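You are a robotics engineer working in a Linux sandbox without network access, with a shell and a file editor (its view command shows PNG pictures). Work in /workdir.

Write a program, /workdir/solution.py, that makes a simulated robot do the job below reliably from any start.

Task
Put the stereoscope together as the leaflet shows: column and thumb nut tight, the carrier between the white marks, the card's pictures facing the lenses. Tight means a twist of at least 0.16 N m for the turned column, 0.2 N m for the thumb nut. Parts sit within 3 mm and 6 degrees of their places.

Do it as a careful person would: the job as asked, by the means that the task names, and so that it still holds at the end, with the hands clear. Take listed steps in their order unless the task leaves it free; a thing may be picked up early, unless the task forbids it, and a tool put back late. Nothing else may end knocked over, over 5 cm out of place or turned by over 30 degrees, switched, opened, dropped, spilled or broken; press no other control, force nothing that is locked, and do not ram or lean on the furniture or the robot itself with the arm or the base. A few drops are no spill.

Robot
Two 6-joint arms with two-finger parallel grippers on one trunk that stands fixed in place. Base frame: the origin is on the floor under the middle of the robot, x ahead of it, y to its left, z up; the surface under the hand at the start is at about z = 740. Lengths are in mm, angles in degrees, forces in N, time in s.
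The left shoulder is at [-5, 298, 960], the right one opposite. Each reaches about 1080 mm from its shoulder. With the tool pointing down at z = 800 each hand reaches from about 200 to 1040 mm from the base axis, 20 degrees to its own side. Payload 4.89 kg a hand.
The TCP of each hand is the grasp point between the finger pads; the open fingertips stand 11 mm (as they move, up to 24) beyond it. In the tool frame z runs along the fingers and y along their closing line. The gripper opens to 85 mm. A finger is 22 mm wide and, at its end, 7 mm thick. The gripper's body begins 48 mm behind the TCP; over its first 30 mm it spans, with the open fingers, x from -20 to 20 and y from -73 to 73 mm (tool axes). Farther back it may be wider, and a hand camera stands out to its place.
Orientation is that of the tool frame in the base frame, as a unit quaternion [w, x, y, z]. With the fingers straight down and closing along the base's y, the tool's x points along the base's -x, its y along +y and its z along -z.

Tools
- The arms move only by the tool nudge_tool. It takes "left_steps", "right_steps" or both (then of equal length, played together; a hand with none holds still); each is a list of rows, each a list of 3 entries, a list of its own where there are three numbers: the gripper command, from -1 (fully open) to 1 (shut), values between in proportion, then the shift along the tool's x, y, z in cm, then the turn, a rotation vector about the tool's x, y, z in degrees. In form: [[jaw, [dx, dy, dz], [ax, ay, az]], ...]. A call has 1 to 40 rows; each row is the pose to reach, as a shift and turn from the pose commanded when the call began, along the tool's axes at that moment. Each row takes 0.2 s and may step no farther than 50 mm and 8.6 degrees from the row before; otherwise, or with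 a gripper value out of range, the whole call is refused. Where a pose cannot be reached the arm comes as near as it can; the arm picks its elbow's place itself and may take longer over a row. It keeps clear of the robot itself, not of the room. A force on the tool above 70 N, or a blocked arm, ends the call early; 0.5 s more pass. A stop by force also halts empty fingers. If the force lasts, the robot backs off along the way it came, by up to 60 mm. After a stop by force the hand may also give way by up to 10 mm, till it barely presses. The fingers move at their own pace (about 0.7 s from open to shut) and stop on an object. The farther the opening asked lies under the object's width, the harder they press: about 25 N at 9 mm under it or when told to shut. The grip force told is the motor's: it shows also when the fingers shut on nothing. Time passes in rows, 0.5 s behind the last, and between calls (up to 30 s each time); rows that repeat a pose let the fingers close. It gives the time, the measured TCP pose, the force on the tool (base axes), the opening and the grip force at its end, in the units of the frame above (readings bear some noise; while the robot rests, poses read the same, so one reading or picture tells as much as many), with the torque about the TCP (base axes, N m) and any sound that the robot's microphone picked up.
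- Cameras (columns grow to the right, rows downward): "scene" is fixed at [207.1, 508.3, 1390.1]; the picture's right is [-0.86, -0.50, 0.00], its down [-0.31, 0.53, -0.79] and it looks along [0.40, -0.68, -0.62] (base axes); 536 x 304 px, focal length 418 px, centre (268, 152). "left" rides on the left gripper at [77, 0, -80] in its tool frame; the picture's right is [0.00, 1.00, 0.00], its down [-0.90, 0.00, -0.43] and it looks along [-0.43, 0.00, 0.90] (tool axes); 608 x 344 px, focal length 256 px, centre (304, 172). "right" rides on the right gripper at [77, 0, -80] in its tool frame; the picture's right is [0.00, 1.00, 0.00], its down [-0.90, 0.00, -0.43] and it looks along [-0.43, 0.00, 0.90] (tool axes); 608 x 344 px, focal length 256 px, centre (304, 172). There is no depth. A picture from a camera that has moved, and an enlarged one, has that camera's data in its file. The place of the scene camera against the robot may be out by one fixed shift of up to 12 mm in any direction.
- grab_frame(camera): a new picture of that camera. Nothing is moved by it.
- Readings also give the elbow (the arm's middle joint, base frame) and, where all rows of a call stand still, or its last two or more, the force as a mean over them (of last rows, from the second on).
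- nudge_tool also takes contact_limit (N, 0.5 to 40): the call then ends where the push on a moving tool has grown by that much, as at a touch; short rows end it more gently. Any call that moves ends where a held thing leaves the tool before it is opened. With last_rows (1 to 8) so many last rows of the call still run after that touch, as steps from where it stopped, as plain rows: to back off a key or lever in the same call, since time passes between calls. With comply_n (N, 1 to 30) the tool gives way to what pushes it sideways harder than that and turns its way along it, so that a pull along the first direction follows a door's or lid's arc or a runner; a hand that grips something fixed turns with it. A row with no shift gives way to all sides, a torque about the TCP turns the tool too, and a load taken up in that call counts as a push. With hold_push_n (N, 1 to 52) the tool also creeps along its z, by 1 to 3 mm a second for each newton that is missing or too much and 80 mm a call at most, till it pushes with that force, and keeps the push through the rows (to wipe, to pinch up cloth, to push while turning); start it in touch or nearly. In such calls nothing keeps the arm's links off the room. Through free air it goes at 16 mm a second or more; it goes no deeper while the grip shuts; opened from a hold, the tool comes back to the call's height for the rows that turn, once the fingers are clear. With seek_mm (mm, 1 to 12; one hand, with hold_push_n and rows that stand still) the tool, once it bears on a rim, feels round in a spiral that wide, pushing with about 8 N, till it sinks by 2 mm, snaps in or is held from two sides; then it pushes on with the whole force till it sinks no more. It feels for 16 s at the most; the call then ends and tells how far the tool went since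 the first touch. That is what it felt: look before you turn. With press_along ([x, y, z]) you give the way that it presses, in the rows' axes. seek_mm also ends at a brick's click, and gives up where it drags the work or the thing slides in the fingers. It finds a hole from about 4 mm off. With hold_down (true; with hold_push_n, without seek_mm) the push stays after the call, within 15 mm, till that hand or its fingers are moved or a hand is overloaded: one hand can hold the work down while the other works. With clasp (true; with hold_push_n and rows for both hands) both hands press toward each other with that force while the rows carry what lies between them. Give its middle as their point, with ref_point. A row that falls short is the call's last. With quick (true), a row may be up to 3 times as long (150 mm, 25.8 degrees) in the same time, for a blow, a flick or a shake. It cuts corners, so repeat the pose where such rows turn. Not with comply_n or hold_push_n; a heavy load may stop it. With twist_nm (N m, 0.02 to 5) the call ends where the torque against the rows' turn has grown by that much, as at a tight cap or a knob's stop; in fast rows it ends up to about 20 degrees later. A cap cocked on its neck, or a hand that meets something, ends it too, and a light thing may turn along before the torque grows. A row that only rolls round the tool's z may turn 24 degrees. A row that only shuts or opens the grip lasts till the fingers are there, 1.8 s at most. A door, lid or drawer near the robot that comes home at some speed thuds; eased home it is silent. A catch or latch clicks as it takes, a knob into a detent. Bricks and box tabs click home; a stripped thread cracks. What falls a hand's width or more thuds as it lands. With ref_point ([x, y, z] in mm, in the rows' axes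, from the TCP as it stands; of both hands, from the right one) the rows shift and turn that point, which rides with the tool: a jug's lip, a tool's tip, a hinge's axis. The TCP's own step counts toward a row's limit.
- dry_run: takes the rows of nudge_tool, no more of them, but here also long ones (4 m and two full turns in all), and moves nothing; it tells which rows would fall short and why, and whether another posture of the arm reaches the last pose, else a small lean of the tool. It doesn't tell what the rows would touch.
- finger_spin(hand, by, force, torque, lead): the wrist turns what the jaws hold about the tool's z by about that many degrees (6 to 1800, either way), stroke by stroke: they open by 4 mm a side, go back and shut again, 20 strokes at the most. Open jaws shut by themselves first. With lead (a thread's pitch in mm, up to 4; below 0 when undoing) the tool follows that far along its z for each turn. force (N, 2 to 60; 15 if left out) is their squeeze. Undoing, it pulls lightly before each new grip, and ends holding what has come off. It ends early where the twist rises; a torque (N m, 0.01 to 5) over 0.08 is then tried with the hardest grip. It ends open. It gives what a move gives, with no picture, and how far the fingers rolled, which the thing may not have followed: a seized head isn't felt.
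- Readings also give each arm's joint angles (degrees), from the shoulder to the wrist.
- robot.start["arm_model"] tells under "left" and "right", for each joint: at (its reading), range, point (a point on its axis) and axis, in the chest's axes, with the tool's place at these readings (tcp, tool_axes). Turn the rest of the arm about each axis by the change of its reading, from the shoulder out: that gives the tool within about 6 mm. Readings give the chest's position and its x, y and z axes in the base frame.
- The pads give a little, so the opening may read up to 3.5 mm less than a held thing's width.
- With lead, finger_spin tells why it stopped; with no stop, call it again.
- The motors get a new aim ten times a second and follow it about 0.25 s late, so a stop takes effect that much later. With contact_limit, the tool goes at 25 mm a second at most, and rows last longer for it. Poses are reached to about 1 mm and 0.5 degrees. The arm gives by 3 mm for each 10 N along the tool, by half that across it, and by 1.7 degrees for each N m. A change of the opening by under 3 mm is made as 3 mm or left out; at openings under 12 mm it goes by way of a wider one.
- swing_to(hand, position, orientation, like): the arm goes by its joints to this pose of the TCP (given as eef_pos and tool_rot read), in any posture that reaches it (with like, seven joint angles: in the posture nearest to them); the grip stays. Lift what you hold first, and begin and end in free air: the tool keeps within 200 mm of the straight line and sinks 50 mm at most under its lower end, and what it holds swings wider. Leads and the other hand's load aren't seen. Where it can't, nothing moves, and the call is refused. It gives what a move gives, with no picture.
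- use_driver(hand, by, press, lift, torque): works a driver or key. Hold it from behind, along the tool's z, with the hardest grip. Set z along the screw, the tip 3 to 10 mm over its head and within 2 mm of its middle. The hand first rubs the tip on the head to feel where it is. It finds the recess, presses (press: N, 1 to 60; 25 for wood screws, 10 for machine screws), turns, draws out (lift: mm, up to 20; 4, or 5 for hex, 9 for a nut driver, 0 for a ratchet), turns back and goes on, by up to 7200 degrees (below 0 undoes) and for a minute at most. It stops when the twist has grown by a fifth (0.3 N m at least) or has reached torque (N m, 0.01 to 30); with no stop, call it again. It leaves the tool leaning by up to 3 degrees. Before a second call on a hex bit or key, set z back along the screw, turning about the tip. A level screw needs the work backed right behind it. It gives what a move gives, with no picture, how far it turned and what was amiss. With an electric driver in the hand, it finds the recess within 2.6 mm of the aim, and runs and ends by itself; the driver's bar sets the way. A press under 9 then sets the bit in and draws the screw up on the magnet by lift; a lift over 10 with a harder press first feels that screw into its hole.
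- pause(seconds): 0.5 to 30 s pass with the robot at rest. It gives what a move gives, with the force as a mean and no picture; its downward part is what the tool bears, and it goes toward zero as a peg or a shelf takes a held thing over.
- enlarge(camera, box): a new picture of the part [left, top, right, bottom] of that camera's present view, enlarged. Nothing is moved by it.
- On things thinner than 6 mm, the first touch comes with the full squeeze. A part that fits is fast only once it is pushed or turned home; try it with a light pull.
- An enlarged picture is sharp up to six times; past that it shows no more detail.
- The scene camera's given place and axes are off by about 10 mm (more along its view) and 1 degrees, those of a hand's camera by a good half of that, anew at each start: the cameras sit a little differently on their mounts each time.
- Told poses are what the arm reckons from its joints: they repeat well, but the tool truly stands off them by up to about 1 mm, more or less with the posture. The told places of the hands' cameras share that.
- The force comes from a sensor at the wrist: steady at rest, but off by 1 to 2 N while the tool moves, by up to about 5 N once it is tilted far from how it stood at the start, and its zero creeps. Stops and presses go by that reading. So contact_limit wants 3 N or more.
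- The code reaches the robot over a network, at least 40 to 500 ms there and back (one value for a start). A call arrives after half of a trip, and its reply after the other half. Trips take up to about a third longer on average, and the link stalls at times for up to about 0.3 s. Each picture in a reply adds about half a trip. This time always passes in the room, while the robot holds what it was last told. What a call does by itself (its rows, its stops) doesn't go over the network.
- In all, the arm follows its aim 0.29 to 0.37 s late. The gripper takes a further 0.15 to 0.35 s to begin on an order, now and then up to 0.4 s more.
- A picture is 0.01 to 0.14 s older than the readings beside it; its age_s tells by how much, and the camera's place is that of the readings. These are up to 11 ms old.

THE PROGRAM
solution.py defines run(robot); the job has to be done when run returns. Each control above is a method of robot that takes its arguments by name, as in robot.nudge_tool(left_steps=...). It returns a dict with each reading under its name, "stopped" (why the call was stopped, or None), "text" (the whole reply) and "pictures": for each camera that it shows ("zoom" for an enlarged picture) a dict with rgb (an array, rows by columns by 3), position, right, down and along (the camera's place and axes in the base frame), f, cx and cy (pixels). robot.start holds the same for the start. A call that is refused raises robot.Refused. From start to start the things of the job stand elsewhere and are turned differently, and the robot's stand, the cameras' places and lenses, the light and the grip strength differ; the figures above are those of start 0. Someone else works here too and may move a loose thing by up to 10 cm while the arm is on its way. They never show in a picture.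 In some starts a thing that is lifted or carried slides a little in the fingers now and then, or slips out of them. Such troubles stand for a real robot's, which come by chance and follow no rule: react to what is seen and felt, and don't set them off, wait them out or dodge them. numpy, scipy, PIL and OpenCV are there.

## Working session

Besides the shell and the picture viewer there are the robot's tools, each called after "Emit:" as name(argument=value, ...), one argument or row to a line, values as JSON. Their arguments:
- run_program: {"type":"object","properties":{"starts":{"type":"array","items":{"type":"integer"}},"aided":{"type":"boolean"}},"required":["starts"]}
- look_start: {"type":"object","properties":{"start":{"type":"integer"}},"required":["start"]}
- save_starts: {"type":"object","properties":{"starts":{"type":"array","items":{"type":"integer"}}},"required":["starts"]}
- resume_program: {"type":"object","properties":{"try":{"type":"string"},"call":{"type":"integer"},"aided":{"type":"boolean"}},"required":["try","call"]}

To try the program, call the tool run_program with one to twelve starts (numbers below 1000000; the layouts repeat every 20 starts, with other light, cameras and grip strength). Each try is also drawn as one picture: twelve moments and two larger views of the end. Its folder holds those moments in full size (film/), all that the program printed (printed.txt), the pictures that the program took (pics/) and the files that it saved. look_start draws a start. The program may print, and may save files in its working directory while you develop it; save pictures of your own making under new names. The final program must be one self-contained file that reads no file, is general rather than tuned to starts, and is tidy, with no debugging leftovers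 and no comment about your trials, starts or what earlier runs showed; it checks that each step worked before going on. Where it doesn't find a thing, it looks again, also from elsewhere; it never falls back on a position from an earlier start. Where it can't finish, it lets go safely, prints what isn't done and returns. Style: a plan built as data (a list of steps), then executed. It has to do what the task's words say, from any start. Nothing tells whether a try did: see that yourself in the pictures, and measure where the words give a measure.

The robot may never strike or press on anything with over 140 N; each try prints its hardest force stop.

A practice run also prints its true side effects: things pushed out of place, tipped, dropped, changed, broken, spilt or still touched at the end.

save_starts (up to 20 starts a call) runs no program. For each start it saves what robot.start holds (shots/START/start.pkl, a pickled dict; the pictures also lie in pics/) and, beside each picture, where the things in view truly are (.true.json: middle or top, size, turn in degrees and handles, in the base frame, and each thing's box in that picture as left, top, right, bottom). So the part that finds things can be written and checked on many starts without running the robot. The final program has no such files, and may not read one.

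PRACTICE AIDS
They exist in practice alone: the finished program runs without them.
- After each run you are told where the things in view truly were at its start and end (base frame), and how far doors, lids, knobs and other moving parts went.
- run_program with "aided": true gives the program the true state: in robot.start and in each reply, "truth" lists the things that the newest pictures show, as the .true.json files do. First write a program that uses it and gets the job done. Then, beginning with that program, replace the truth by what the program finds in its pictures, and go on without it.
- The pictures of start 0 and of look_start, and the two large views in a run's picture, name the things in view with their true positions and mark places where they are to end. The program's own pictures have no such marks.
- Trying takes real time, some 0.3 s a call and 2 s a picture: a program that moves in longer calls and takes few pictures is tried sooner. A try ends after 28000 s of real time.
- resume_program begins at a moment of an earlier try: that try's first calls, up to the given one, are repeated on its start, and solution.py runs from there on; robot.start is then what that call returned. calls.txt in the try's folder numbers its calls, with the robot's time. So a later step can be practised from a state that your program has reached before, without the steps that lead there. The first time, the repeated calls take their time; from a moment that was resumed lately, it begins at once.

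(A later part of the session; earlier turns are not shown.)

```bash
cd /workdir; ls runs | tail -12; ls runs/027_start47 | head -30; sed -n 1,260p runs/027_start47/log.txt | cut -c1-230
```

```text
022_start33
022_start34
022_start35
022_start36
022_start37
022_start38
022_start39
023_start41
024_start42
025_start42
026_start42
027_start47
calls.txt
film
film.png
fit001.jpg
fit002.jpg
fit003.jpg
fit004.jpg
fit005.jpg
fit006.jpg
fit007.jpg
fit008.jpg
fit009.jpg
fit010.jpg
fit011.jpg
fit012.jpg
fit013.jpg
fit014.jpg
fit015.jpg
fit016.jpg
fit017.jpg
fit018.jpg
fit019.jpg
fit020.jpg
fit021.jpg
fit022.jpg
fit023.jpg
fit024.jpg
fit025.jpg
fit026.jpg
fit027.jpg
    call1 t=3.7 l  {'quick': True} pos=[379.6, 379.6, 1129.6] F=[-0.1, 0.6, -0.2] T=0.01 o=85.3  
    call2 t=6.3 r  {'quick': True} pos=[449.5, -169.7, 1099.6] F=[0.2, 0.4, 0.9] T=0.0 o=85.3  
    call3 t=7.8 r  {} pos=[449.5, -169.9, 1099.6] F=[0.2, 0.3, 1.1] T=0.0 o=70.5  
    call5 t=9.6 r  {} pos=[449.5, -169.9, 1099.5] F=[0.3, 0.3, 1.1] T=0.0 o=30.4  
  calibrate: right [-1.68  1.57  4.98  0.77  0.21 -0.55] [0.76, 0.66] cpu=7.4
    call7 t=18.1 r  {} pos=[449.5, -169.9, 1099.6] F=[0.6, 0.2, 0.6] T=0.0 o=0.0  
    call8 t=19.5 r  {'quick': True} pos=[449.9, -149.5, 1099.6] F=[0.0, -0.1, 1.1] T=0.01 o=0.0  
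    call10 t=21.9 r  {'quick': True} pos=[449.3, -349.6, 1100.2] F=[-0.3, -0.4, 0.3] T=0.0 o=0.0  
    call12 t=24.5 r  {'quick': True} pos=[700.0, -320.3, 1100.4] F=[0.6, 0.1, 0.5] T=0.01 o=0.0  
    call14 t=26.5 r  {'quick': True} pos=[789.8, -280.3, 1100.5] F=[0.2, -0.1, 0.5] T=0.0 o=0.0  
    call16 t=29.2 r  {'quick': True} pos=[720.1, -251.1, 1101.0] F=[0.9, -0.4, 0.9] T=0.01 o=0.0  
    call18 t=32.9 r  {'quick': True} pos=[720.4, -19.8, 1100.2] F=[-0.1, 0.2, 1.2] T=0.01 o=0.0  
    call20 t=36.7 r  {'quick': True} pos=[620.6, 149.9, 1099.8] F=[0.3, 0.2, 0.9] T=0.02 o=0.0  
    call22 t=39.4 r  {'quick': True} pos=[449.8, 60.0, 1099.9] F=[0.9, -0.4, 1.3] T=0.01 o=0.0  
  examine foot n=8 e=0.77 c=0.70 d=[ 0.2 -0.3  0.2  0.1 -0.   0.5] at=[ 468.1 -173.4  740.2] yaw=-14.5 tilt=0.1 ERR=[1.1 0.6 0.2] T63/0
  examine holder n=8 e=0.68 c=0.64 d=[ 0.6 -0.8  0.6 -0.1 -0.  -1. ] at=[ 690.6 -443.9  740.6] yaw=-3.5 tilt=0.1
  examine leaflet n=8 e=0.66 c=0.78 d=[-0.7 -1.8 -0.5 -0.2 -0.1 -1.2] at=[ 868.8 -183.8  739.5] yaw=-1.2 tilt=0.3
  examine rail n=8 e=0.70 c=0.59 d=[ 0.  -0.6  0.4  0.  -0.  -0.5] at=[ 802.  -384.   740.4] yaw=91.6 tilt=0.0 ERR=[1.7 0.  0.4] T92/0
  examine hood n=8 e=0.70 c=0.69 d=[-1.5  0.5  1.7 -0.  -0.1  2. ] at=[520.4  58.6 741.7] yaw=-134.5 tilt=0.1 ERR=[ 1.5 -0.3  1.5] T-134/0
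  examine nut n=8 e=0.72 c=0.57 d=[-0.5 -1.6  0.  -0.  -0.  -0.3] at=[ 569.1 -405.4  740. ] yaw=-15.3 tilt=0.0 ERR=[1.1 0.6 0. ] T-92/0
  examine column n=8 e=0.26 c=0.46 d=[-2.9 -2.4  0.  -0.   0.  -1.3] at=[533.6 155.4 740. ] yaw=-16.3 tilt=0.0 ERR=[-79.4 447.4  43. ] T-1/92
  examine column n=8 e=0.26 c=0.39 d=[-1.5  0.7  0.1 -0.  -0.  -0.2] at=[ 352.7 -114.9  740.1] yaw=-15.2 tilt=0.0 ERR=[-260.3  177.1   43.1] T-1/92
  examine column n=8 e=0.24 c=0.37 d=[ 0.3 -0.5 -0.1 -0.  -0.  -0.6] at=[351.2 -95.6 739.9] yaw=-15.6 tilt=0.0 ERR=[-261.8  196.4   42.9] T-1/92
  examine column n=8 e=0.74 c=0.68 d=[ 0.3  3.   1.9  1.5 -0.3  0.3] at=[ 554.9 -291.   758.4] yaw=108.3 tilt=92.0 ERR=[0.8 0.6 0.4] T-1/92
  examine carrier n=8 e=0.71 c=0.55 d=[-0.4 -1.2  0.8 -0.  -0.  -0.9] at=[720.8 -18.  740.8] yaw=58.6 tilt=0.0 ERR=[ 1.8 -0.   0.8] T59/0
  examine board n=8 e=0.68 c=0.60 d=[  1.5 -10.1   0.3   0.   -0.    1.1] at=[355.8 -72.  740.3] yaw=3.1 tilt=0.0 ERR=[0.8 1.  0.3] T3/0
  examine fin n=8 e=0.74 c=0.68 d=[ 1.6 -1.   0.3  0.   0.   3.8] at=[532.5 155.8 740.3] yaw=-3.7 tilt=0.0 ERR=[1.5 0.8 0.3] T-4/0
  examine card n=8 e=0.85 c=0.78 d=[-0.9 -0.1  0.3 -0.1  0.9 -0.1] at=[ 724.6 -446.1  747. ] yaw=-3.6 tilt=0.9 ERR=[0.3 0.  1.5] T-3/0
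  examine lens n=8 e=0.71 c=0.69 d=[-0.4 -0.2 -0.7 -0.4  0.1  0.1] at=[ 658.  -397.   745.8] yaw=-3.4 tilt=0.4 ERR=[ 1.1  0.2 -0.2] T-3/0
  examine lens n=8 e=0.71 c=0.64 d=[ 0.4 -0.8 -0.2 -0.5 -0.3  1.3] at=[ 653.2 -487.5  746.4] yaw=-2.3 tilt=0.7 ERR=[ 1.  -0.2  0.4] T-3/0
  survey: wall -581.0 mount [-1.88  1.81  4.83  0.88  0.27 -0.71] cpu=25.8
===== column t 39.4 call 23
    call24 t=59.1 r  {'quick': True} pos=[456.4, -167.2, 869.0] F=[0.2, 0.3, 0.4] T=0.01 o=0.0  
    call26 t=62.1 r  {'quick': True} pos=[474.4, -162.3, 869.0] F=[-0.3, 0.1, 1.1] T=0.01 o=0.0  
    call28 t=65.6 r  {'quick': True} pos=[469.5, -181.4, 868.9] F=[0.4, 0.4, 1.0] T=0.01 o=0.0  
    call29 t=67.5 r  {'quick': True} pos=[467.8, -186.6, 869.2] F=[0.7, 0.6, 0.1] T=-0.01 o=0.0  
  confirm#1 foot n=3 0.73 last=0.68 d=[0.2 0.2 0.1 0.  0.  0.6] at=[ 467.9 -173.2  740.1] yaw=-13.1 tilt=0.0 ERR=[0.9 0.8 0.1] T63/0
    call31 t=71.7 r  {'quick': True} pos=[596.8, -298.2, 868.3] F=[0.2, 1.0, 0.9] T=0.01 o=0.0  
  examine#2 column n=1 e=0.74 c=0.51 d=[ 0.5 -0.   0.5  0.  -0.2  0.3] at=[ 555.2 -290.7  757.9] yaw=106.7 tilt=92.0 ERR=[ 1.1  0.7 -0.2] T-1/92
    call33 t=74.0 r  {'quick': True} pos=[658.6, -298.7, 814.8] F=[-0.6, -0.3, 0.5] T=-0.03 o=0.0  
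    call34 t=75.8 r  {} pos=[658.5, -298.9, 814.6] F=[-0.5, -0.4, 0.7] T=-0.04 o=46.4  
  confirm#3 column n=2 0.69 last=0.64 d=[-0.7 -0.1 -0.2  0.   0.4  0.3] at=[ 554.9 -290.8  758.6] yaw=108.9 tilt=92.4 ERR=[0.9 0.6 0.2] T-1/92
    call36 t=80.8 r  {'contact_limit': 5} pos=[607.9, -292.9, 767.2] F=[-1.3, 0.0, 1.3] T=0.0 o=46.4  
  confirm#4 column n=3 0.68 last=0.63 d=[ 0.3 -0.1 -0.2  0.  -0.5 -0.4] at=[ 554.8 -290.8  758.4] yaw=106.0 tilt=91.9 ERR=[0.7 0.5 0.4] T-1/92
    call38 t=82.7 r pause {'seconds': 0.8} pos=[607.9, -292.9, 767.2] F=[-1.2, -0.2, 1.5] T=-0.03 o=46.4  
  weigh: -1.54 
    call39 t=84.8 r  {} pos=[607.9, -292.8, 767.4] F=[-0.8, 0.2, 1.0] T=0.02 o=31.6  
  take: right (0, 0, 42) reach 8 lean 45 cost 3.81 opening 31.6 share 0.79 TRUE-in-tool=[-11.9   0.6   4.1] est=[-12.1   0.    3.3] T-15/92 est105/92 
    call41 t=86.8 r  {} pos=[607.7, -292.6, 797.3] F=[-0.4, -0.2, -0.1] T=-0.03 o=31.6  
    call42 t=88.2 r pause {'seconds': 0.8} pos=[607.7, -292.6, 797.3] F=[-0.8, -0.1, -0.3] T=-0.02 o=31.6  
  weigh: 0.15 
    call43 t=92.5 r  {'quick': False} pos=[580.4, -226.1, 848.1] F=[0.9, 0.6, -0.3] T=-0.08 o=31.6  
  grip#5 column share=0.74/0.79 change=[ 0. -0.  0.  0. -0.  0.] seen-grip=[ 0.5  0.3 -0.8  0.5 -0.1 -0. ] TRUE-in-tool=[-12.2  -0.4   3.7] est=[-12.1   0.    3.3] T144/0 est-30/0
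    call45 t=94.7 r  {'quick': False} pos=[651.0, -156.0, 822.8] F=[0.9, -0.4, -0.4] T=0.01 o=31.6  
    call46 t=96.6 r  {'contact_limit': 8} pos=[650.8, -155.2, 803.1] F=[1.6, 0.2, 0.2] T=-0.07 o=31.6  
    call47 t=98.1 r  {} pos=[650.9, -155.3, 803.0] F=[0.8, 0.3, 0.7] T=-0.04 o=31.6  
    call48 t=99.6 r  {} pos=[651.1, -155.5, 802.9] F=[1.6, 0.0, 0.6] T=-0.06 o=31.6  
    call49 t=103.6 r  {'contact_limit': 3.5} pos=[650.3, -155.9, 793.1] F=[2.2, 0.1, 1.4] T=-0.08 o=31.6 stopped in row 16 (right hand): the force on the tool changed by as much as was asked; the 
  lower: 0.3 [ 0.  -0.3  0.3  0.1 -0.1  0.1] 
    call50 t=105.3 r  {} pos=[650.3, -155.9, 793.1] F=[1.7, 0.1, 1.4] T=-0.07 o=46.4  
    call51 t=107.2 r  {} pos=[607.6, -130.7, 843.3] F=[1.6, 0.1, 0.3] T=-0.07 o=46.4  
    call52 t=110.2 r  {'quick': True} pos=[660.6, -148.5, 907.7] F=[1.0, 0.3, 1.3] T=0.01 o=46.4  
  examine#6 column n=1 e=0.72 c=0.58 d=[ 0.9 -0.3 -0.4 -0.  -0.1  0.7] at=[ 660.6 -161.7  739.6] yaw=-29.3 tilt=0.1 ERR=[ 1.6 -0.6 -0.4] T144/0
    call54 t=113.1 r  {'quick': True} pos=[660.8, -161.7, 889.7] F=[0.6, 0.5, 0.9] T=0.01 o=46.4  
    call55 t=114.6 r  {} pos=[660.8, -161.7, 889.7] F=[0.2, 0.7, 0.6] T=0.01 o=43.5  
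  confirm#7 column n=2 0.68 last=0.72 d=[ 0.1  0.8  0.2  0.1 -0.1 -0.3] at=[ 660.7 -160.9  739.8] yaw=0.4 tilt=0.1 ERR=[ 1.6  0.  -0.2] T144/0
    call57 t=120.2 r  {'contact_limit': 5} pos=[661.6, -160.9, 820.4] F=[1.1, -0.2, 1.4] T=0.02 o=43.5  
    call58 t=121.7 r  {} pos=[661.5, -161.0, 820.3] F=[0.6, 0.8, 1.2] T=0.01 o=43.5  
    call59 t=123.2 r  {} pos=[661.3, -160.9, 820.2] F=[0.3, 0.5, 0.9] T=0.01 o=43.5  
  confirm#8 column n=3 0.70 last=0.77 d=[ 0.1 -0.2 -0.3  0.  -0.  -0.8] at=[ 660.7 -161.1  739.6] yaw=-0.4 tilt=0.2 ERR=[ 1.6 -0.2 -0.4] T144/0
    call61 t=125.1 r pause {'seconds': 0.8} pos=[661.3, -160.9, 820.2] F=[0.0, 0.5, 0.4] T=0.01 o=43.5  
  weigh: -0.81 
    call62 t=126.5 r  {} pos=[661.2, -160.9, 820.2] F=[0.2, 0.2, 1.2] T=0.02 o=28.7  
  take: right (0, 0, 75) reach 18 lean 0 cost 0.00 opening 28.7 share 0.75 TRUE-in-tool=[ 2.2 -0.1 21.2] est=[ 0.4  0.  21.6] T144/0 est0/0 
  rolls: (-160, 160) 
    call64 t=128.6 r  {} pos=[660.6, -161.0, 850.6] F=[0.6, 0.0, -0.1] T=-0.01 o=28.7  
    call65 t=130.0 r pause {'seconds': 0.8} pos=[660.5, -161.0, 850.5] F=[0.6, -0.1, -0.2] T=-0.01 o=28.7  
  weigh: 0.19 
    call66 t=136.4 r  {'quick': False} pos=[436.3, -170.8, 924.4] F=[1.2, 0.0, -0.4] T=0.01 o=28.7  
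    call67 t=138.3 r  {'quick': False} pos=[417.3, -173.4, 901.4] F=[0.3, 0.0, 0.2] T=0.01 o=28.7  
  grip#9 column share=0.83/0.75 change=[ 0.  0. -0.  0. -0. -0.] seen-grip=[-0.  -0.1 -0.3 -0.1 -0.  -0. ] TRUE-in-tool=[-0.2  0.6 21.4] est=[ 0.4  0.  21.6] T-42/0 est175/0
    call69 t=142.2 r  {'quick': False, 'contact_limit': 6} pos=[467.3, -173.9, 876.8] F=[0.7, 0.1, 0.5] T=0.01 o=28.7  
  confirm#10 foot n=4 0.85 last=0.78 d=[-0.  -0.1  0.1  0.  -0.  -0. ] at=[ 467.9 -173.3  741. ] yaw=-12.1 tilt=0.1 ERR=[0.9 0.6 1. ] T63/0
    call71 t=144.4 r  {'contact_limit': 8} pos=[466.7, -172.6, 863.5] F=[0.4, 0.2, 0.8] T=0.01 o=28.7  
    call72 t=146.0 r  {} pos=[467.5, -173.3, 864.0] F=[-0.1, 0.2, -0.3] T=0.01 o=28.7  
    call73 t=147.5 r  {} pos=[467.5, -173.3, 863.6] F=[0.4, 0.3, 0.9] T=0.0 o=28.7  
    call74 t=150.8 r  {'contact_limit': 3.5} pos=[466.9, -173.6, 850.1] F=[-0.3, -0.1, 1.8] T=0.03 o=28.7 stopped in row 13 (right hand): the force on the tool changed by as much as was asked; the 
  lower: 3.5 [ 0.1  0.4  3.5  0.1  0.3 -0.2] 
    call75 t=154.6 r  {'hold_push_n': 6, 'twist_nm': 0.14} pos=[467.3, -174.2, 849.1] F=[-2.5, -3.7, 5.6] T=0.03 o=28.7  
    call76 t=159.1 r  {} pos=[467.7, -174.4, 850.6] F=[0.1, 0.3, 0.8] T=0.01 o=38.9  
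    call77 t=160.2 r  {} pos=[467.7, -174.0, 849.1] F=[0.1, 1.9, 3.8] T=0.04 o=29.3  
    call78 t=164.0 r  {'hold_push_n': 6, 'twist_nm': 0.14} pos=[468.0, -173.7, 848.4] F=[-0.2, -0.2, 5.2] T=0.05 o=29.3  
    call79 t=168.1 r  {} pos=[468.4, -173.6, 849.7] F=[1.1, -0.1, 1.5] T=0.0 o=38.9  
    call80 t=169.2 r  {} pos=[467.2, -173.8, 847.7] F=[1.1, 0.7, 1.7] T=0.0 o=29.3  
    call81 t=174.9 r  {'hold_push_n': 6, 'twist_nm': 0.14} pos=[467.6, -174.1, 846.8] F=[-0.7, 0.1, 7.5] T=0.04 o=29.3  
    call82 t=179.5 r  {} pos=[467.6, -173.6, 847.6] F=[0.7, -0.3, 1.3] T=0.0 o=39.1  
    call83 t=180.7 r  {} pos=[467.7, -173.7, 847.4] F=[0.7, -0.2, 3.7] T=0.0 o=29.3  
    call84 t=184.7 r  {'hold_push_n': 6, 'twist_nm': 0.14} pos=[467.8, -173.6, 846.8] F=[1.1, 0.6, 2.0] T=-0.18 o=29.3 stopped in row 17 (right hand): the torque grew by the amount asked; the commanded pose is 
    call85 t=185.7 r  {} pos=[467.8, -173.6, 846.8] F=[0.7, 0.9, 1.3] T=0.21 o=29.3  
    call86 t=186.6 r  {} pos=[467.8, -173.6, 846.8] F=[0.4, -0.4, 1.4] T=0.25 o=29.3  
    call87 t=188.1 r  {} pos=[467.8, -173.6, 846.8] F=[0.6, 0.1, 1.7] T=0.01 o=44.1  
    call88 t=190.0 r  {} pos=[467.7, -173.8, 917.2] F=[0.9, 0.5, 1.5] T=0.0 o=44.1  
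  examine#11 column n=1 e=0.78 c=0.75 d=[-0.3  0.2 -0.1 -0.   0.1 -0.5] at=[ 468.2 -173.6  765.9] yaw=174.1 tilt=0.1 ERR=[ 1.1  0.4 -0.1] T-31/0
  examine#12 column n=1 e=0.78 c=0.74 d=[-0.5 -0.2 -0.1 -0.   0.1 -0.6] at=[ 468.3 -173.6  765.9] yaw=174.0 tilt=0.2 ERR=[ 1.1  0.4 -0.1] T-31/0
  fits: column True [-0.3  0.2 -0.1 -0.   0.1  0. ] 
  choose_bearing: 80.0 cpu=33.4
===== rail t 190.0 call 89
    call90 t=221.6 r  {'quick': True} pos=[454.6, -174.2, 933.3] F=[1.8, -0.2, 1.5] T=0.01 o=44.1  
    call92 t=224.5 r  {'quick': True} pos=[468.0, -160.0, 934.0] F=[0.4, -0.2, 1.3] T=0.0 o=44.1  
  confirm#13 column n=2 0.78 last=0.75 d=[ 0.1 -0.   0.  -0.1  0.1 -0.2] at=[ 468.  -173.6  766. ] yaw=173.9 tilt=0.1 ERR=[0.9 0.4 0. ] T-31/0
    call94 t=229.4 r  {'quick': True} pos=[819.3, -364.0, 875.8] F=[0.8, -0.1, 1.5] T=0.01 o=44.1  
  examine#14 rail n=1 e=0.64 c=0.59 d=[-1.   0.5  0.1  0.   0.1 -0.3] at=[ 801.2 -384.6  740.7] yaw=91.4 tilt=0.1 ERR=[ 1.  -0.6  0.7] T92/0
    call96 t=233.2 r  {'quick': True} pos=[806.1, -338.1, 849.1] F=[0.6, -0.2, 2.0] T=0.02 o=44.1  
    call97 t=235.5 r  {'quick': True} pos=[799.2, -325.0, 836.7] F=[1.2, -0.1, 1.1] T=0.02 o=44.1  
    call98 t=237.0 r  {} pos=[799.2, -324.9, 836.8] F=[1.0, -0.1, 0.9] T=0.01 o=46.7  
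  confirm#15 rail n=2 0.67 last=0.72 d=[ 0.1  0.1 -0.   0.   0.1  0.1] at=[ 801.1 -384.5  740.6] yaw=91.4 tilt=0.1 ERR=[ 0.9 -0.5  0.6] T92/0
    call100 t=242.1 r  {'contact_limit': 5} pos=[799.4, -324.8, 766.5] F=[0.8, 0.4, 2.4] T=0.02 o=46.7  
  confirm#16 rail n=3 0.70 last=0.79 d=[ 0.1 -0.   0.2  0.  -0.  -0. ] at=[ 801.2 -384.4  740.8] yaw=91.4 tilt=0.1 ERR=[ 0.9 -0.4  0.8] T92/0
    call102 t=244.2 r pause {'seconds': 0.8} pos=[799.4, -324.8, 766.6] F=[1.0, 0.1, 2.2] T=0.02 o=46.7  
  weigh: -2.17 
    call103 t=245.7 r  {} pos=[799.4, -324.8, 766.6] F=[1.3, 0.4, 2.7] T=0.03 o=31.9  
  take: right (60, 0, 8) reach 5.5 lean 0 cost 1.21 opening 31.9 share 0.83 TRUE-in-tool=[49.2  0.7 15.7] est=[49.6  0.  14.9] T92/0 est91/0 
    call105 t=247.9 r  {} pos=[799.2, -324.7, 804.5] F=[0.2, -0.1, 0.4] T=0.0 o=31.9  
    call106 t=249.3 r pause {'seconds': 0.8} pos=[799.3, -324.7, 804.5] F=[0.0, 0.0, 0.4] T=0.0 o=31.9  
  weigh: -0.39 
    call107 t=253.3 r  {'quick': False} pos=[513.7, -150.1, 949.2] F=[0.7, 0.3, 0.2] T=0.0 o=31.9  
  grip#17 rail share=0.80/0.83 change=[ 0. -0. -0. -0.  0. -0.] seen-grip=[ 0.3 -0.  -0.2  0.1 -0.1  0. ] TRUE-in-tool=[49.6 -0.1 15.4] est=[49.6  0.  14.9] T80/0 est80/0
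    call109 t=257.1 r  {'quick': False, 'contact_limit': 6} pos=[478.3, -115.2, 924.2] F=[1.2, -0.4, 1.3] T=0.01 o=31.9  
  confirm#18 foot n=3 0.71 last=0.47 d=[ 0.2 -0.   0.6 -0.   0.   0.1] at=[ 468.1 -173.4  741.5] yaw=-12.0 tilt=0.1 ERR=[1.1 0.6 1.5] T63/0
    call111 t=259.0 r  {'contact_limit': 8} pos=[478.7, -115.0, 915.1] F=[0.8, 0.5, 0.6] T=0.01 o=31.9  
    call112 t=260.6 r  {} pos=[478.3, -115.1, 915.4] F=[0.8, 0.8, 1.1] T=0.0 o=31.9  
    call113 t=265.7 r  {'contact_limit': 3.5} pos=[479.0, -114.9, 886.7] F=[0.9, 0.9, 2.8] T=0.02 o=31.9 stopped in row 23 (right hand): the force on the tool changed by as much as was asked; the 
  lower: 0.8 [ 0.3 -0.7  0.8 -0.2 -0.1 -0.1] 
    call114 t=267.3 r  {} pos=[479.0, -114.9, 886.7] F=[0.9, 0.6, 2.1] T=0.02 o=46.1  
    call115 t=269.2 r  {} pos=[478.7, -115.2, 956.7] F=[0.5, 0.0, 1.1] T=0.0 o=46.1  
  examine#19 rail n=1 e=0.82 c=0.24 d=[ 1.  -0.7  0.7  0.  -0.1  0.2] at=[ 468.7 -172.8  860.7] yaw=80.0 tilt=0.1 ERR=[0.4 1.1 0.7] T80/0
  examine#20 rail n=1 e=0.82 c=0.24 d=[0.5 0.1 0.4 0.3 0.1 0.2] at=[ 468.6 -173.   861.2] yaw=80.0 tilt=0.2 ERR=[0.4 0.8 1.2] T80/0
  fits: rail True [ 1.  -0.7  0.7  0.  -0.1  0. ] 
===== nut t 269.2 call 116
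    call117 t=271.4 r  {'quick': True} pos=[460.9, -185.3, 933.6] F=[1.2, 0.7, 1.5] T=0.01 o=46.1  
    call119 t=274.5 r  {'quick': True} pos=[479.1, -180.1, 933.9] F=[0.7, 0.1, 1.4] T=0.0 o=46.1  
  confirm#21 column n=2 0.67 last=0.63 d=[ 0.2 -0.3  0.5 -0.2 -0.   0.2] at=[ 467.9 -173.3  766.5] yaw=174.1 tilt=0.2 ERR=[0.9 0.5 0.5] T-31/0
    call121 t=278.9 r  {'quick': True} pos=[537.7, -316.7, 889.6] F=[0.6, 0.4, 1.0] T=0.0 o=46.1  
    call122 t=281.6 r  {'quick': True} pos=[569.7, -391.9, 856.9] F=[1.2, -0.1, 1.7] T=0.02 o=46.1  
  examine#22 nut n=1 e=0.85 c=0.65 d=[ 0.4 -1.8 -0.  -0.  -0.   0.4] at=[ 569.3 -407.1  739.8] yaw=-14.7 tilt=0.0 ERR=[ 1.3 -1.1 -0.2] T-92/0
    call124 t=284.3 r  {'quick': True} pos=[569.0, -406.7, 836.9] F=[0.7, -0.4, 1.5] T=0.01 o=46.1  
    call125 t=285.6 r  {} pos=[569.0, -406.7, 836.9] F=[0.7, 0.0, 1.4] T=0.01 o=40.0  
  confirm#23 nut n=2 0.83 last=0.81 d=[-0.2  0.8  1.  -0.  -0.   0.1] at=[ 569.4 -406.3  740.9] yaw=-14.6 tilt=0.0 ERR=[ 1.4 -0.3  0.9] T-92/0
    call127 t=290.4 r  {'contact_limit': 5} pos=[569.4, -406.4, 768.6] F=[0.8, -0.1, 1.4] T=0.02 o=40.0  
  confirm#24 nut n=3 0.84 last=0.82 d=[-0.1  0.3  0.2  0.  -0.   0.2] at=[ 569.3 -406.   741.1] yaw=-14.4 tilt=0.0 ERR=[1.3 0.  1.1] T-92/0
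    call129 t=292.2 r pause {'seconds': 0.8} pos=[569.4, -406.4, 768.6] F=[0.5, -0.2, 1.4] T=0.02 o=40.0  
  weigh: -1.49 
    call130 t=293.8 r  {} pos=[569.4, -406.4, 768.6] F=[0.9, 0.0, 1.8] T=0.03 o=26.4  
  take: right (0, 0, 9) reach 5.5 lean 0 cost 0.20 opening 26.4 share 0.89 TRUE-in-tool=[ 1.4 -0.1 21.6] est=[ 0.2  0.  20.5] T-92/0 est-15/0 
  rolls: (-160, 160) 
    call132 t=295.9 r  {} pos=[569.1, -406.4, 798.3] F=[0.7, 0.3, 0.8] T=0.0 o=26.4  
    call133 t=297.3 r pause {'seconds': 0.8} pos=[569.1, -406.4, 798.3] F=[0.6, 0.6, 0.5] T=0.0 o=26.4  
  weigh: -0.58 
    call134 t=303.3 r  {'quick': False} pos=[484.3, -210.5, 941.0] F=[1.6, 0.3, 0.7] T=0.0 o=26.4  
    call135 t=305.2 r  {'quick': False} pos=[467.6, -173.8, 953.8] F=[1.0, -0.5, 0.3] T=0.0 o=26.4  
  grip#25 nut share=0.90/0.89 change=[ 0.  0.  0. -0.  0.  0.] seen-grip=[ 1.3  0.1 -1.9 -0.1 -1.5  0. ] TRUE-in-tool=[ 0.5  0.2 21.8] est=[ 0.2  0.  20.5] T97/1 est175/0
    call137 t=307.8 r  {'quick': False, 'contact_limit': 6} pos=[467.9, -173.4, 929.1] F=[0.9, 1.0, 0.5] T=0.02 o=26.4  
  confirm#26 foot n=3 0.87 last=0.84 d=[-0.1 -0.2  0.4  0.   0.   0. ] at=[ 468.  -173.6  741.9] yaw=-12.0 tilt=0.1 ERR=[1.  0.3 1.9] T63/0
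    call139 t=310.0 r  {'contact_limit': 8} pos=[467.6, -173.5, 916.8] F=[1.4, -0.1, 0.2] T=0.02 o=26.4  
    call140 t=312.6 r  {'contact_limit': 3.5} pos=[467.3, -173.4, 908.2] F=[0.0, 0.0, 2.2] T=0.01 o=26.4 stopped in row 10 (right hand): the force on the tool changed by as much as was asked; the 
  lower: 8.7 [ 0.5 -0.2  8.7  0.  -0.1 -0.2] 
    call141 t=316.4 r  {'hold_push_n': 6, 'twist_nm': 0.14} pos=[467.6, -174.1, 907.1] F=[0.4, 0.2, 4.3] T=0.03 o=26.4  
    call142 t=320.5 r  {} pos=[467.9, -173.5, 908.8] F=[0.3, -0.2, 0.6] T=0.0 o=35.7  
    call143 t=322.2 r  {} pos=[467.4, -173.7, 906.6] F=[1.4, 0.2, 1.4] T=0.03 o=26.4  
    call144 t=325.9 r  {'hold_push_n': 6, 'twist_nm': 0.14} pos=[467.5, -173.7, 905.7] F=[1.5, -2.9, 3.6] T=0.03 o=26.4  
    call145 t=330.0 r  {} pos=[467.4, -173.6, 906.7] F=[1.1, 0.7, 0.8] T=-0.01 o=35.7  
    call146 t=331.7 r  {} pos=[467.5, -173.4, 906.0] F=[0.9, -0.1, 1.7] T=-0.01 o=26.7  
    call147 t=335.4 r  {'hold_push_n': 6, 'twist_nm': 0.14} pos=[467.6, -173.7, 905.0] F=[-0.1, 0.0, 6.6] T=0.03 o=26.7  
    call148 t=340.0 r  {} pos=[467.6, -173.3, 906.3] F=[0.5, 0.2, 1.1] T=0.01 o=35.7  
    call149 t=341.7 r  {} pos=[467.5, -173.6, 905.2] F=[0.2, -1.3, 3.7] T=0.0 o=26.7  
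    call150 t=345.6 r  {'hold_push_n': 6, 'twist_nm': 0.14} pos=[467.4, -173.7, 903.9] F=[1.2, -0.6, 4.6] T=0.03 o=26.7  
    call151 t=349.7 r  {} pos=[467.1, -173.2, 905.2] F=[0.7, 0.0, 1.3] T=0.0 o=35.7  
    call152 t=350.9 r  {} pos=[467.5, -173.3, 905.0] F=[0.5, -0.3, 3.9] T=0.0 o=26.7  
    call153 t=354.6 r  {'hold_push_n': 6, 'twist_nm': 0.14} pos=[467.8, -173.8, 904.0] F=[0.5, 0.1, 4.8] T=0.03 o=26.7  
    call154 t=358.7 r  {} pos=[467.7, -173.5, 905.3] F=[0.9, -0.4, 1.4] T=0.01 o=36.0  
    call155 t=359.8 r  {} pos=[467.4, -173.3, 903.9] F=[0.0, 0.2, 3.9] T=0.0 o=26.7  
    call156 t=363.6 r  {'hold_push_n': 6, 'twist_nm': 0.14} pos=[467.6, -173.8, 902.7] F=[0.8, 0.5, 7.2] T=0.04 o=26.7  
    call157 t=368.1 r  {} pos=[467.4, -173.7, 904.2] F=[0.8, -0.6, 1.0] T=-0.01 o=35.7  
    call158 t=369.2 r  {} pos=[467.4, -173.4, 902.7] F=[0.2, -0.4, 3.5] T=0.02 o=26.7  
    call159 t=373.0 r  {'hold_push_n': 6, 'twist_nm': 0.14} pos=[467.3, -173.5, 901.8] F=[1.7, -2.5, 4.0] T=0.03 o=26.7  
    call160 t=377.6 r  {} pos=[466.9, -173.5, 903.2] F=[0.9, -0.1, 1.1] T=0.01 o=36.0  
    call161 t=379.3 r  {} pos=[468.1, -173.5, 901.1] F=[1.2, -0.3, 1.7] T=0.0 o=26.7  
    call162 t=382.0 r  {'hold_push_n': 6, 'twist_nm': 0.14} pos=[467.7, -173.7, 900.7] F=[1.5, -0.4, 0.6] T=-0.11 o=26.7 stopped in row 11 (right hand): the torque grew by the amount asked; the commanded pose is 
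    call163 t=383.0 r  {} pos=[467.7, -173.7, 900.7] F=[0.8, 0.1, 1.2] T=0.15 o=26.7  
    call164 t=383.9 r  {} pos=[467.7, -173.7, 900.7] F=[0.4, -0.1, 0.7] T=0.17 o=26.7  
    call165 t=384.8 r  {} pos=[467.7, -173.7, 900.7] F=[0.7, 0.3, 0.9] T=0.21 o=26.7  
    call166 t=385.8 r  {} pos=[467.7, -173.6, 900.7] F=[0.8, -0.6, 0.5] T=0.27 o=26.7  
    call167 t=386.7 r  {} pos=[467.7, -173.6, 900.7] F=[0.7, -0.5, 0.4] T=0.23 o=26.7  
    call168 t=387.6 r  {} pos=[467.7, -173.6, 900.7] F=[1.1, -0.3, 0.8] T=0.28 o=26.7  
    call169 t=388.9 r  {} pos=[467.7, -173.6, 900.7] F=[1.0, -0.3, 0.7] T=0.01 o=40.3  
    call170 t=390.9 r  {} pos=[467.7, -173.6, 971.1] F=[1.2, -0.4, 0.9] T=-0.01 o=40.3  
  examine#27 nut n=1 e=0.90 c=0.08 d=[-0.2 -0.9  0.1 -0.1  0.  -0.7] at=[ 468.2 -172.8  872.1] yaw=173.9 tilt=0.1 ERR=[1.2 1.2 0.1] T70/0
  examine#28 nut n=1 e=0.90 c=0.08 d=[-0.8 -1.  -0.1 -1.3  0.3 -1.5] at=[ 468.4 -172.5  871.9] yaw=173.1 tilt=1.3 ERR=[ 1.3  1.4 -0.1] T70/0
    call172 t=394.1 r  {'quick': True} pos=[479.3, -180.5, 988.8] F=[0.5, 0.1, 0.8] T=0.0 o=40.3  
    call174 t=397.8 r  {'quick': True} pos=[465.8, -166.2, 988.6] F=[1.3, -0.1, 0.9] T=-0.01 o=40.3  
    call175 t=399.7 r  {'quick': True} pos=[460.5, -161.7, 989.0] F=[1.1, 0.1, 0.3] T=0.0 o=40.3  
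  examine#29 nut n=2 e=0.86 c=0.52 d=[ 0.2 -0.3  1.6 -0.  -0.  -1.8] at=[ 467.7 -173.4  873.6] yaw=172.8 tilt=0.0 ERR=[0.7 0.6 1.6] T70/0
  examine#30 nut n=2 e=0.87 c=0.52 d=[-0.2 -0.1  1.8 -0.  -0.6 -1.5] at=[ 467.6 -173.3  873.8] yaw=173.1 tilt=0.6 ERR=[0.7 0.7 1.8] T70/0
  fits: nut True [ 0.3 -0.3  1.6 -0.  -0.  -0. ] 
    call177 t=401.7 r  {'quick': True} pos=[460.9, -145.2, 996.2] F=[1.2, -0.6, 1.6] T=-0.01 o=40.3  
    call179 t=404.6 r  {'quick': True} pos=[489.3, -153.2, 996.2] F=[1.0, -0.1, 0.5] T=0.0 o=40.3  
  follow_rail: at=[ 468.5 -173.5  861.5] yaw=69.0 tilt=0.1 ERR=[ 0.  -0.1  1.5] T69/0 cpu=3.0
===== hood t 404.6 call 180
    call181 t=409.7 r  {'quick': True} pos=[442.6, -264.8, 981.6] F=[0.5, -0.4, 1.9] T=0.0 o=40.3  
    call183 t=412.6 r  {'quick': True} pos=[423.8, -259.6, 981.2] F=[0.3, -0.4, 0.8] T=0.0 o=40.3  
  confirm#31 rail n=2 0.84 last=0.80 d=[ 0.3 -0.5  0.9 -0.1  0.2 -0. ] at=[ 469.1 -173.4  860.9] yaw=69.0 tilt=0.2 ERR=[ 0.7 -0.   0.9] T69/0
    call185 t=417.1 r  {'quick': True} pos=[507.3, 59.4, 883.9] F=[0.7, 0.1, 1.6] T=0.01 o=40.3  
  examine#32 hood n=1 e=0.77 c=0.76 d=[-0.4 -0.3  0.  -0.   0.1  0.3] at=[519.6  59.2 741.4] yaw=-134.3 tilt=0.0 ERR=[0.6 0.2 1.2] T-134/0
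    call187 t=420.8 r  {'quick': True} pos=[520.5, 59.5, 878.8] F=[0.7, -0.1, 1.1] T=0.01 o=40.3  
    call188 t=422.1 r  {} pos=[520.2, 59.4, 878.7] F=[0.6, -0.5, 1.1] T=0.01 o=61.5  
  confirm#33 hood n=2 0.73 last=0.66 d=[ 0.1 -0.1  0.3  0.   0.1 -0.1] at=[519.5  59.2 741.7] yaw=-134.4 tilt=0.1 ERR=[0.4 0.2 1.5] T-134/0
    call190 t=427.4 r  {'contact_limit': 5} pos=[519.7, 59.2, 809.3] F=[-0.1, 0.1, 1.5] T=0.0 o=61.5  
  confirm#34 hood n=3 0.69 last=0.55 d=[-0.1  0.2 -0.3 -0.   0.1 -0.1] at=[519.7  59.2 741.4] yaw=-134.5 tilt=0.3 ERR=[0.6 0.1 1.2] T-134/0
    call192 t=429.3 r pause {'seconds': 0.8} pos=[519.7, 59.2, 809.3] F=[-0.3, 0.0, 1.5] T=0.0 o=61.5  
  weigh: -1.43 
    call193 t=431.4 r  {} pos=[519.6, 59.2, 809.5] F=[0.3, -0.4, 1.8] T=0.0 o=46.7  
  take: right (0, 0, 60) reach 14 lean 0 cost 0.27 opening 46.7 share 0.60 TRUE-in-tool=[-0.3  0.5 38.5] est=[ 0.1  0.  37.3] T-134/0 est-134/0 
    call195 t=433.4 r  {} pos=[519.0, 59.1, 839.0] F=[0.5, 0.4, 0.5] T=-0.02 o=46.7  
    call196 t=434.9 r pause {'seconds': 0.8} pos=[519.0, 59.1, 838.9] F=[0.4, 0.5, 0.6] T=-0.01 o=46.7  
  weigh: -0.74 
    call197 t=442.1 r  {'quick': False} pos=[376.4, -283.0, 994.9] F=[0.7, 0.3, 0.6] T=0.0 o=46.7  
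  grip#35 hood share=0.78/0.60 change=[ 0.  0.  0.  0. -0.  0.] seen-grip=[-0.1 -0.1 -0.7 -0.2  0.  -0.2] TRUE-in-tool=[ 1.1 -0.4 38.9] est=[ 0.1  0.  37.3] T69/1 est69/0
    call199 t=445.8 r  {'quick': False, 'contact_limit': 6} pos=[427.4, -283.9, 970.7] F=[0.1, 0.0, 0.3] T=0.01 o=46.7  
  confirm#36 rail n=3 0.84 last=0.76 d=[-0.1 -0.1  0.1  0.1  0.  -0.1] at=[ 469.1 -173.5  861.1] yaw=68.9 tilt=0.2 ERR=[ 0.7 -0.2  1. ] T69/0
    call201 t=448.0 r  {'contact_limit': 8} pos=[427.0, -284.0, 955.4] F=[-0.8, -0.7, 0.6] T=0.0 o=46.7  
    call202 t=451.5 r  {'contact_limit': 3.5} pos=[427.3, -283.9, 941.7] F=[0.2, -0.2, 1.1] T=0.01 o=46.7 stopped in row 15 (right hand): the force on the tool changed by as much as was asked; the 
  lower: 1.6 [ 0.4 -0.6  1.6 -0.  -0.4  0.1] 
    call203 t=452.9 r  {} pos=[427.3, -283.9, 941.7] F=[0.1, -0.1, 0.8] T=0.01 o=60.9  
    call204 t=455.0 r  {} pos=[426.0, -283.3, 1011.3] F=[-0.3, 0.0, 0.6] T=-0.01 o=60.9  
  examine#37 hood n=1 e=0.81 c=0.71 d=[ 0.2 -0.8  0.6  0.2  0.1 -0. ] at=[ 427.5 -283.7  872.6] yaw=68.9 tilt=0.2 ERR=[1.6 0.3 0.3] T69/0
  examine#38 hood n=1 e=0.82 c=0.70 d=[-0.7  0.3 -0.7  0.9  0.9 -0.2] at=[ 426.9 -284.   872.9] yaw=68.9 tilt=1.1 ERR=[1.5 0.1 0.6] T69/0
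  fits: hood True [ 0.2 -0.8  0.6  0.2  0.1 -0. ] 
===== board t 455.0 call 205
    call206 t=457.2 r  {'quick': True} pos=[426.9, -246.5, 981.2] F=[0.7, -0.1, 2.1] T=0.0 o=60.9  
    call208 t=460.1 r  {'quick': True} pos=[432.0, -264.7, 980.9] F=[-0.5, -0.3, 1.1] T=0.0 o=60.9  
  confirm#39 rail n=2 0.81 last=0.72 d=[ 0.4  0.2  1.5 -0.2  0.2  0.1] at=[ 469.1 -173.1  861.5] yaw=69.0 tilt=0.3 ERR=[0.7 0.3 1.4] T69/0
    call210 t=464.3 r  {'quick': True} pos=[341.6, -73.3, 886.4] F=[0.4, 0.3, 1.2] T=0.0 o=60.9  
  examine#40 board n=1 e=0.85 c=0.64 d=[ 1.1  0.1  0.2  0.1 -0.2 -0. ] at=[356.4 -72.4 740. ] yaw=3.2 tilt=0.2 ERR=[ 1.2  0.5 -0. ] T3/0
    call212 t=467.4 r  {'quick': True} pos=[356.6, -72.0, 897.7] F=[0.3, 0.5, 1.4] T=-0.01 o=60.9  
    call213 t=469.0 r  {} pos=[356.6, -72.0, 897.7] F=[0.1, 0.2, 1.3] T=-0.01 o=28.1  
  confirm#41 board n=2 0.79 last=0.69 d=[ 0.4 -0.1  0.9 -0.   0.1 -0. ] at=[356.  -72.4 740.8] yaw=-176.8 tilt=0.3 ERR=[0.8 0.6 0.8] T3/0
    call215 t=474.0 r  {'contact_limit': 5} pos=[355.5, -72.4, 829.4] F=[0.7, 0.1, 1.4] T=0.01 o=28.1  
    call216 t=475.6 r  {} pos=[355.3, -72.5, 829.3] F=[0.3, -0.4, 1.5] T=0.0 o=28.1  
    call217 t=477.1 r  {} pos=[356.3, -72.9, 829.1] F=[0.4, -0.1, 0.2] T=0.0 o=28.1  
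  confirm#42 board n=3 0.74 last=0.63 d=[ 0.1 -0.   0.3 -0.1  0.   0.1] at=[355.8 -72.4 741.1] yaw=-176.8 tilt=0.4 ERR=[0.6 0.5 1.1] T3/0
    call219 t=479.3 r pause {'seconds': 0.8} pos=[356.4, -72.9, 829.1] F=[0.5, 0.0, 0.5] T=0.0 o=28.1  
  weigh: -0.57 
    call220 t=480.8 r  {} pos=[356.4, -72.9, 829.1] F=[0.8, 0.3, 0.5] T=0.0 o=13.9  
  take: right (0, 0, 69) reach 5 lean 0 cost 0.26 opening 13.9 share 0.77 TRUE-in-tool=[-0.3  1.2 52.1] est=[-0.9  0.  51. ] T3/1 est-177/0 
    call222 t=482.8 r  {} pos=[356.1, -73.2, 858.8] F=[0.7, 0.0, 0.4] T=-0.01 o=13.9  
    call223 t=484.3 r pause {'seconds': 0.8} pos=[356.2, -73.1, 858.7] F=[0.5, 0.0, 0.4] T=-0.02 o=13.9  
  weigh: -0.54 
    call224 t=490.3 r  {'quick': False} pos=[541.1, -246.7, 1013.9] F=[0.1, 0.6, 0.4] T=0.0 o=13.9  
  grip#43 board share=0.78/0.77 change=[ 0. -0.  0.  0.  0.  0.] seen-grip=[ 0.8 -0.7 -1.1 -0.6 -0.7 -0.3] TRUE-in-tool=[-0.4 -0.1 51.9] est=[-0.9  0.  51. ] T-111/0 est69/0
    call226 t=496.2 r  {'quick': False, 'contact_limit': 6} pos=[440.7, -246.4, 990.0] F=[1.1, 0.0, 1.1] T=-0.01 o=13.9  
```

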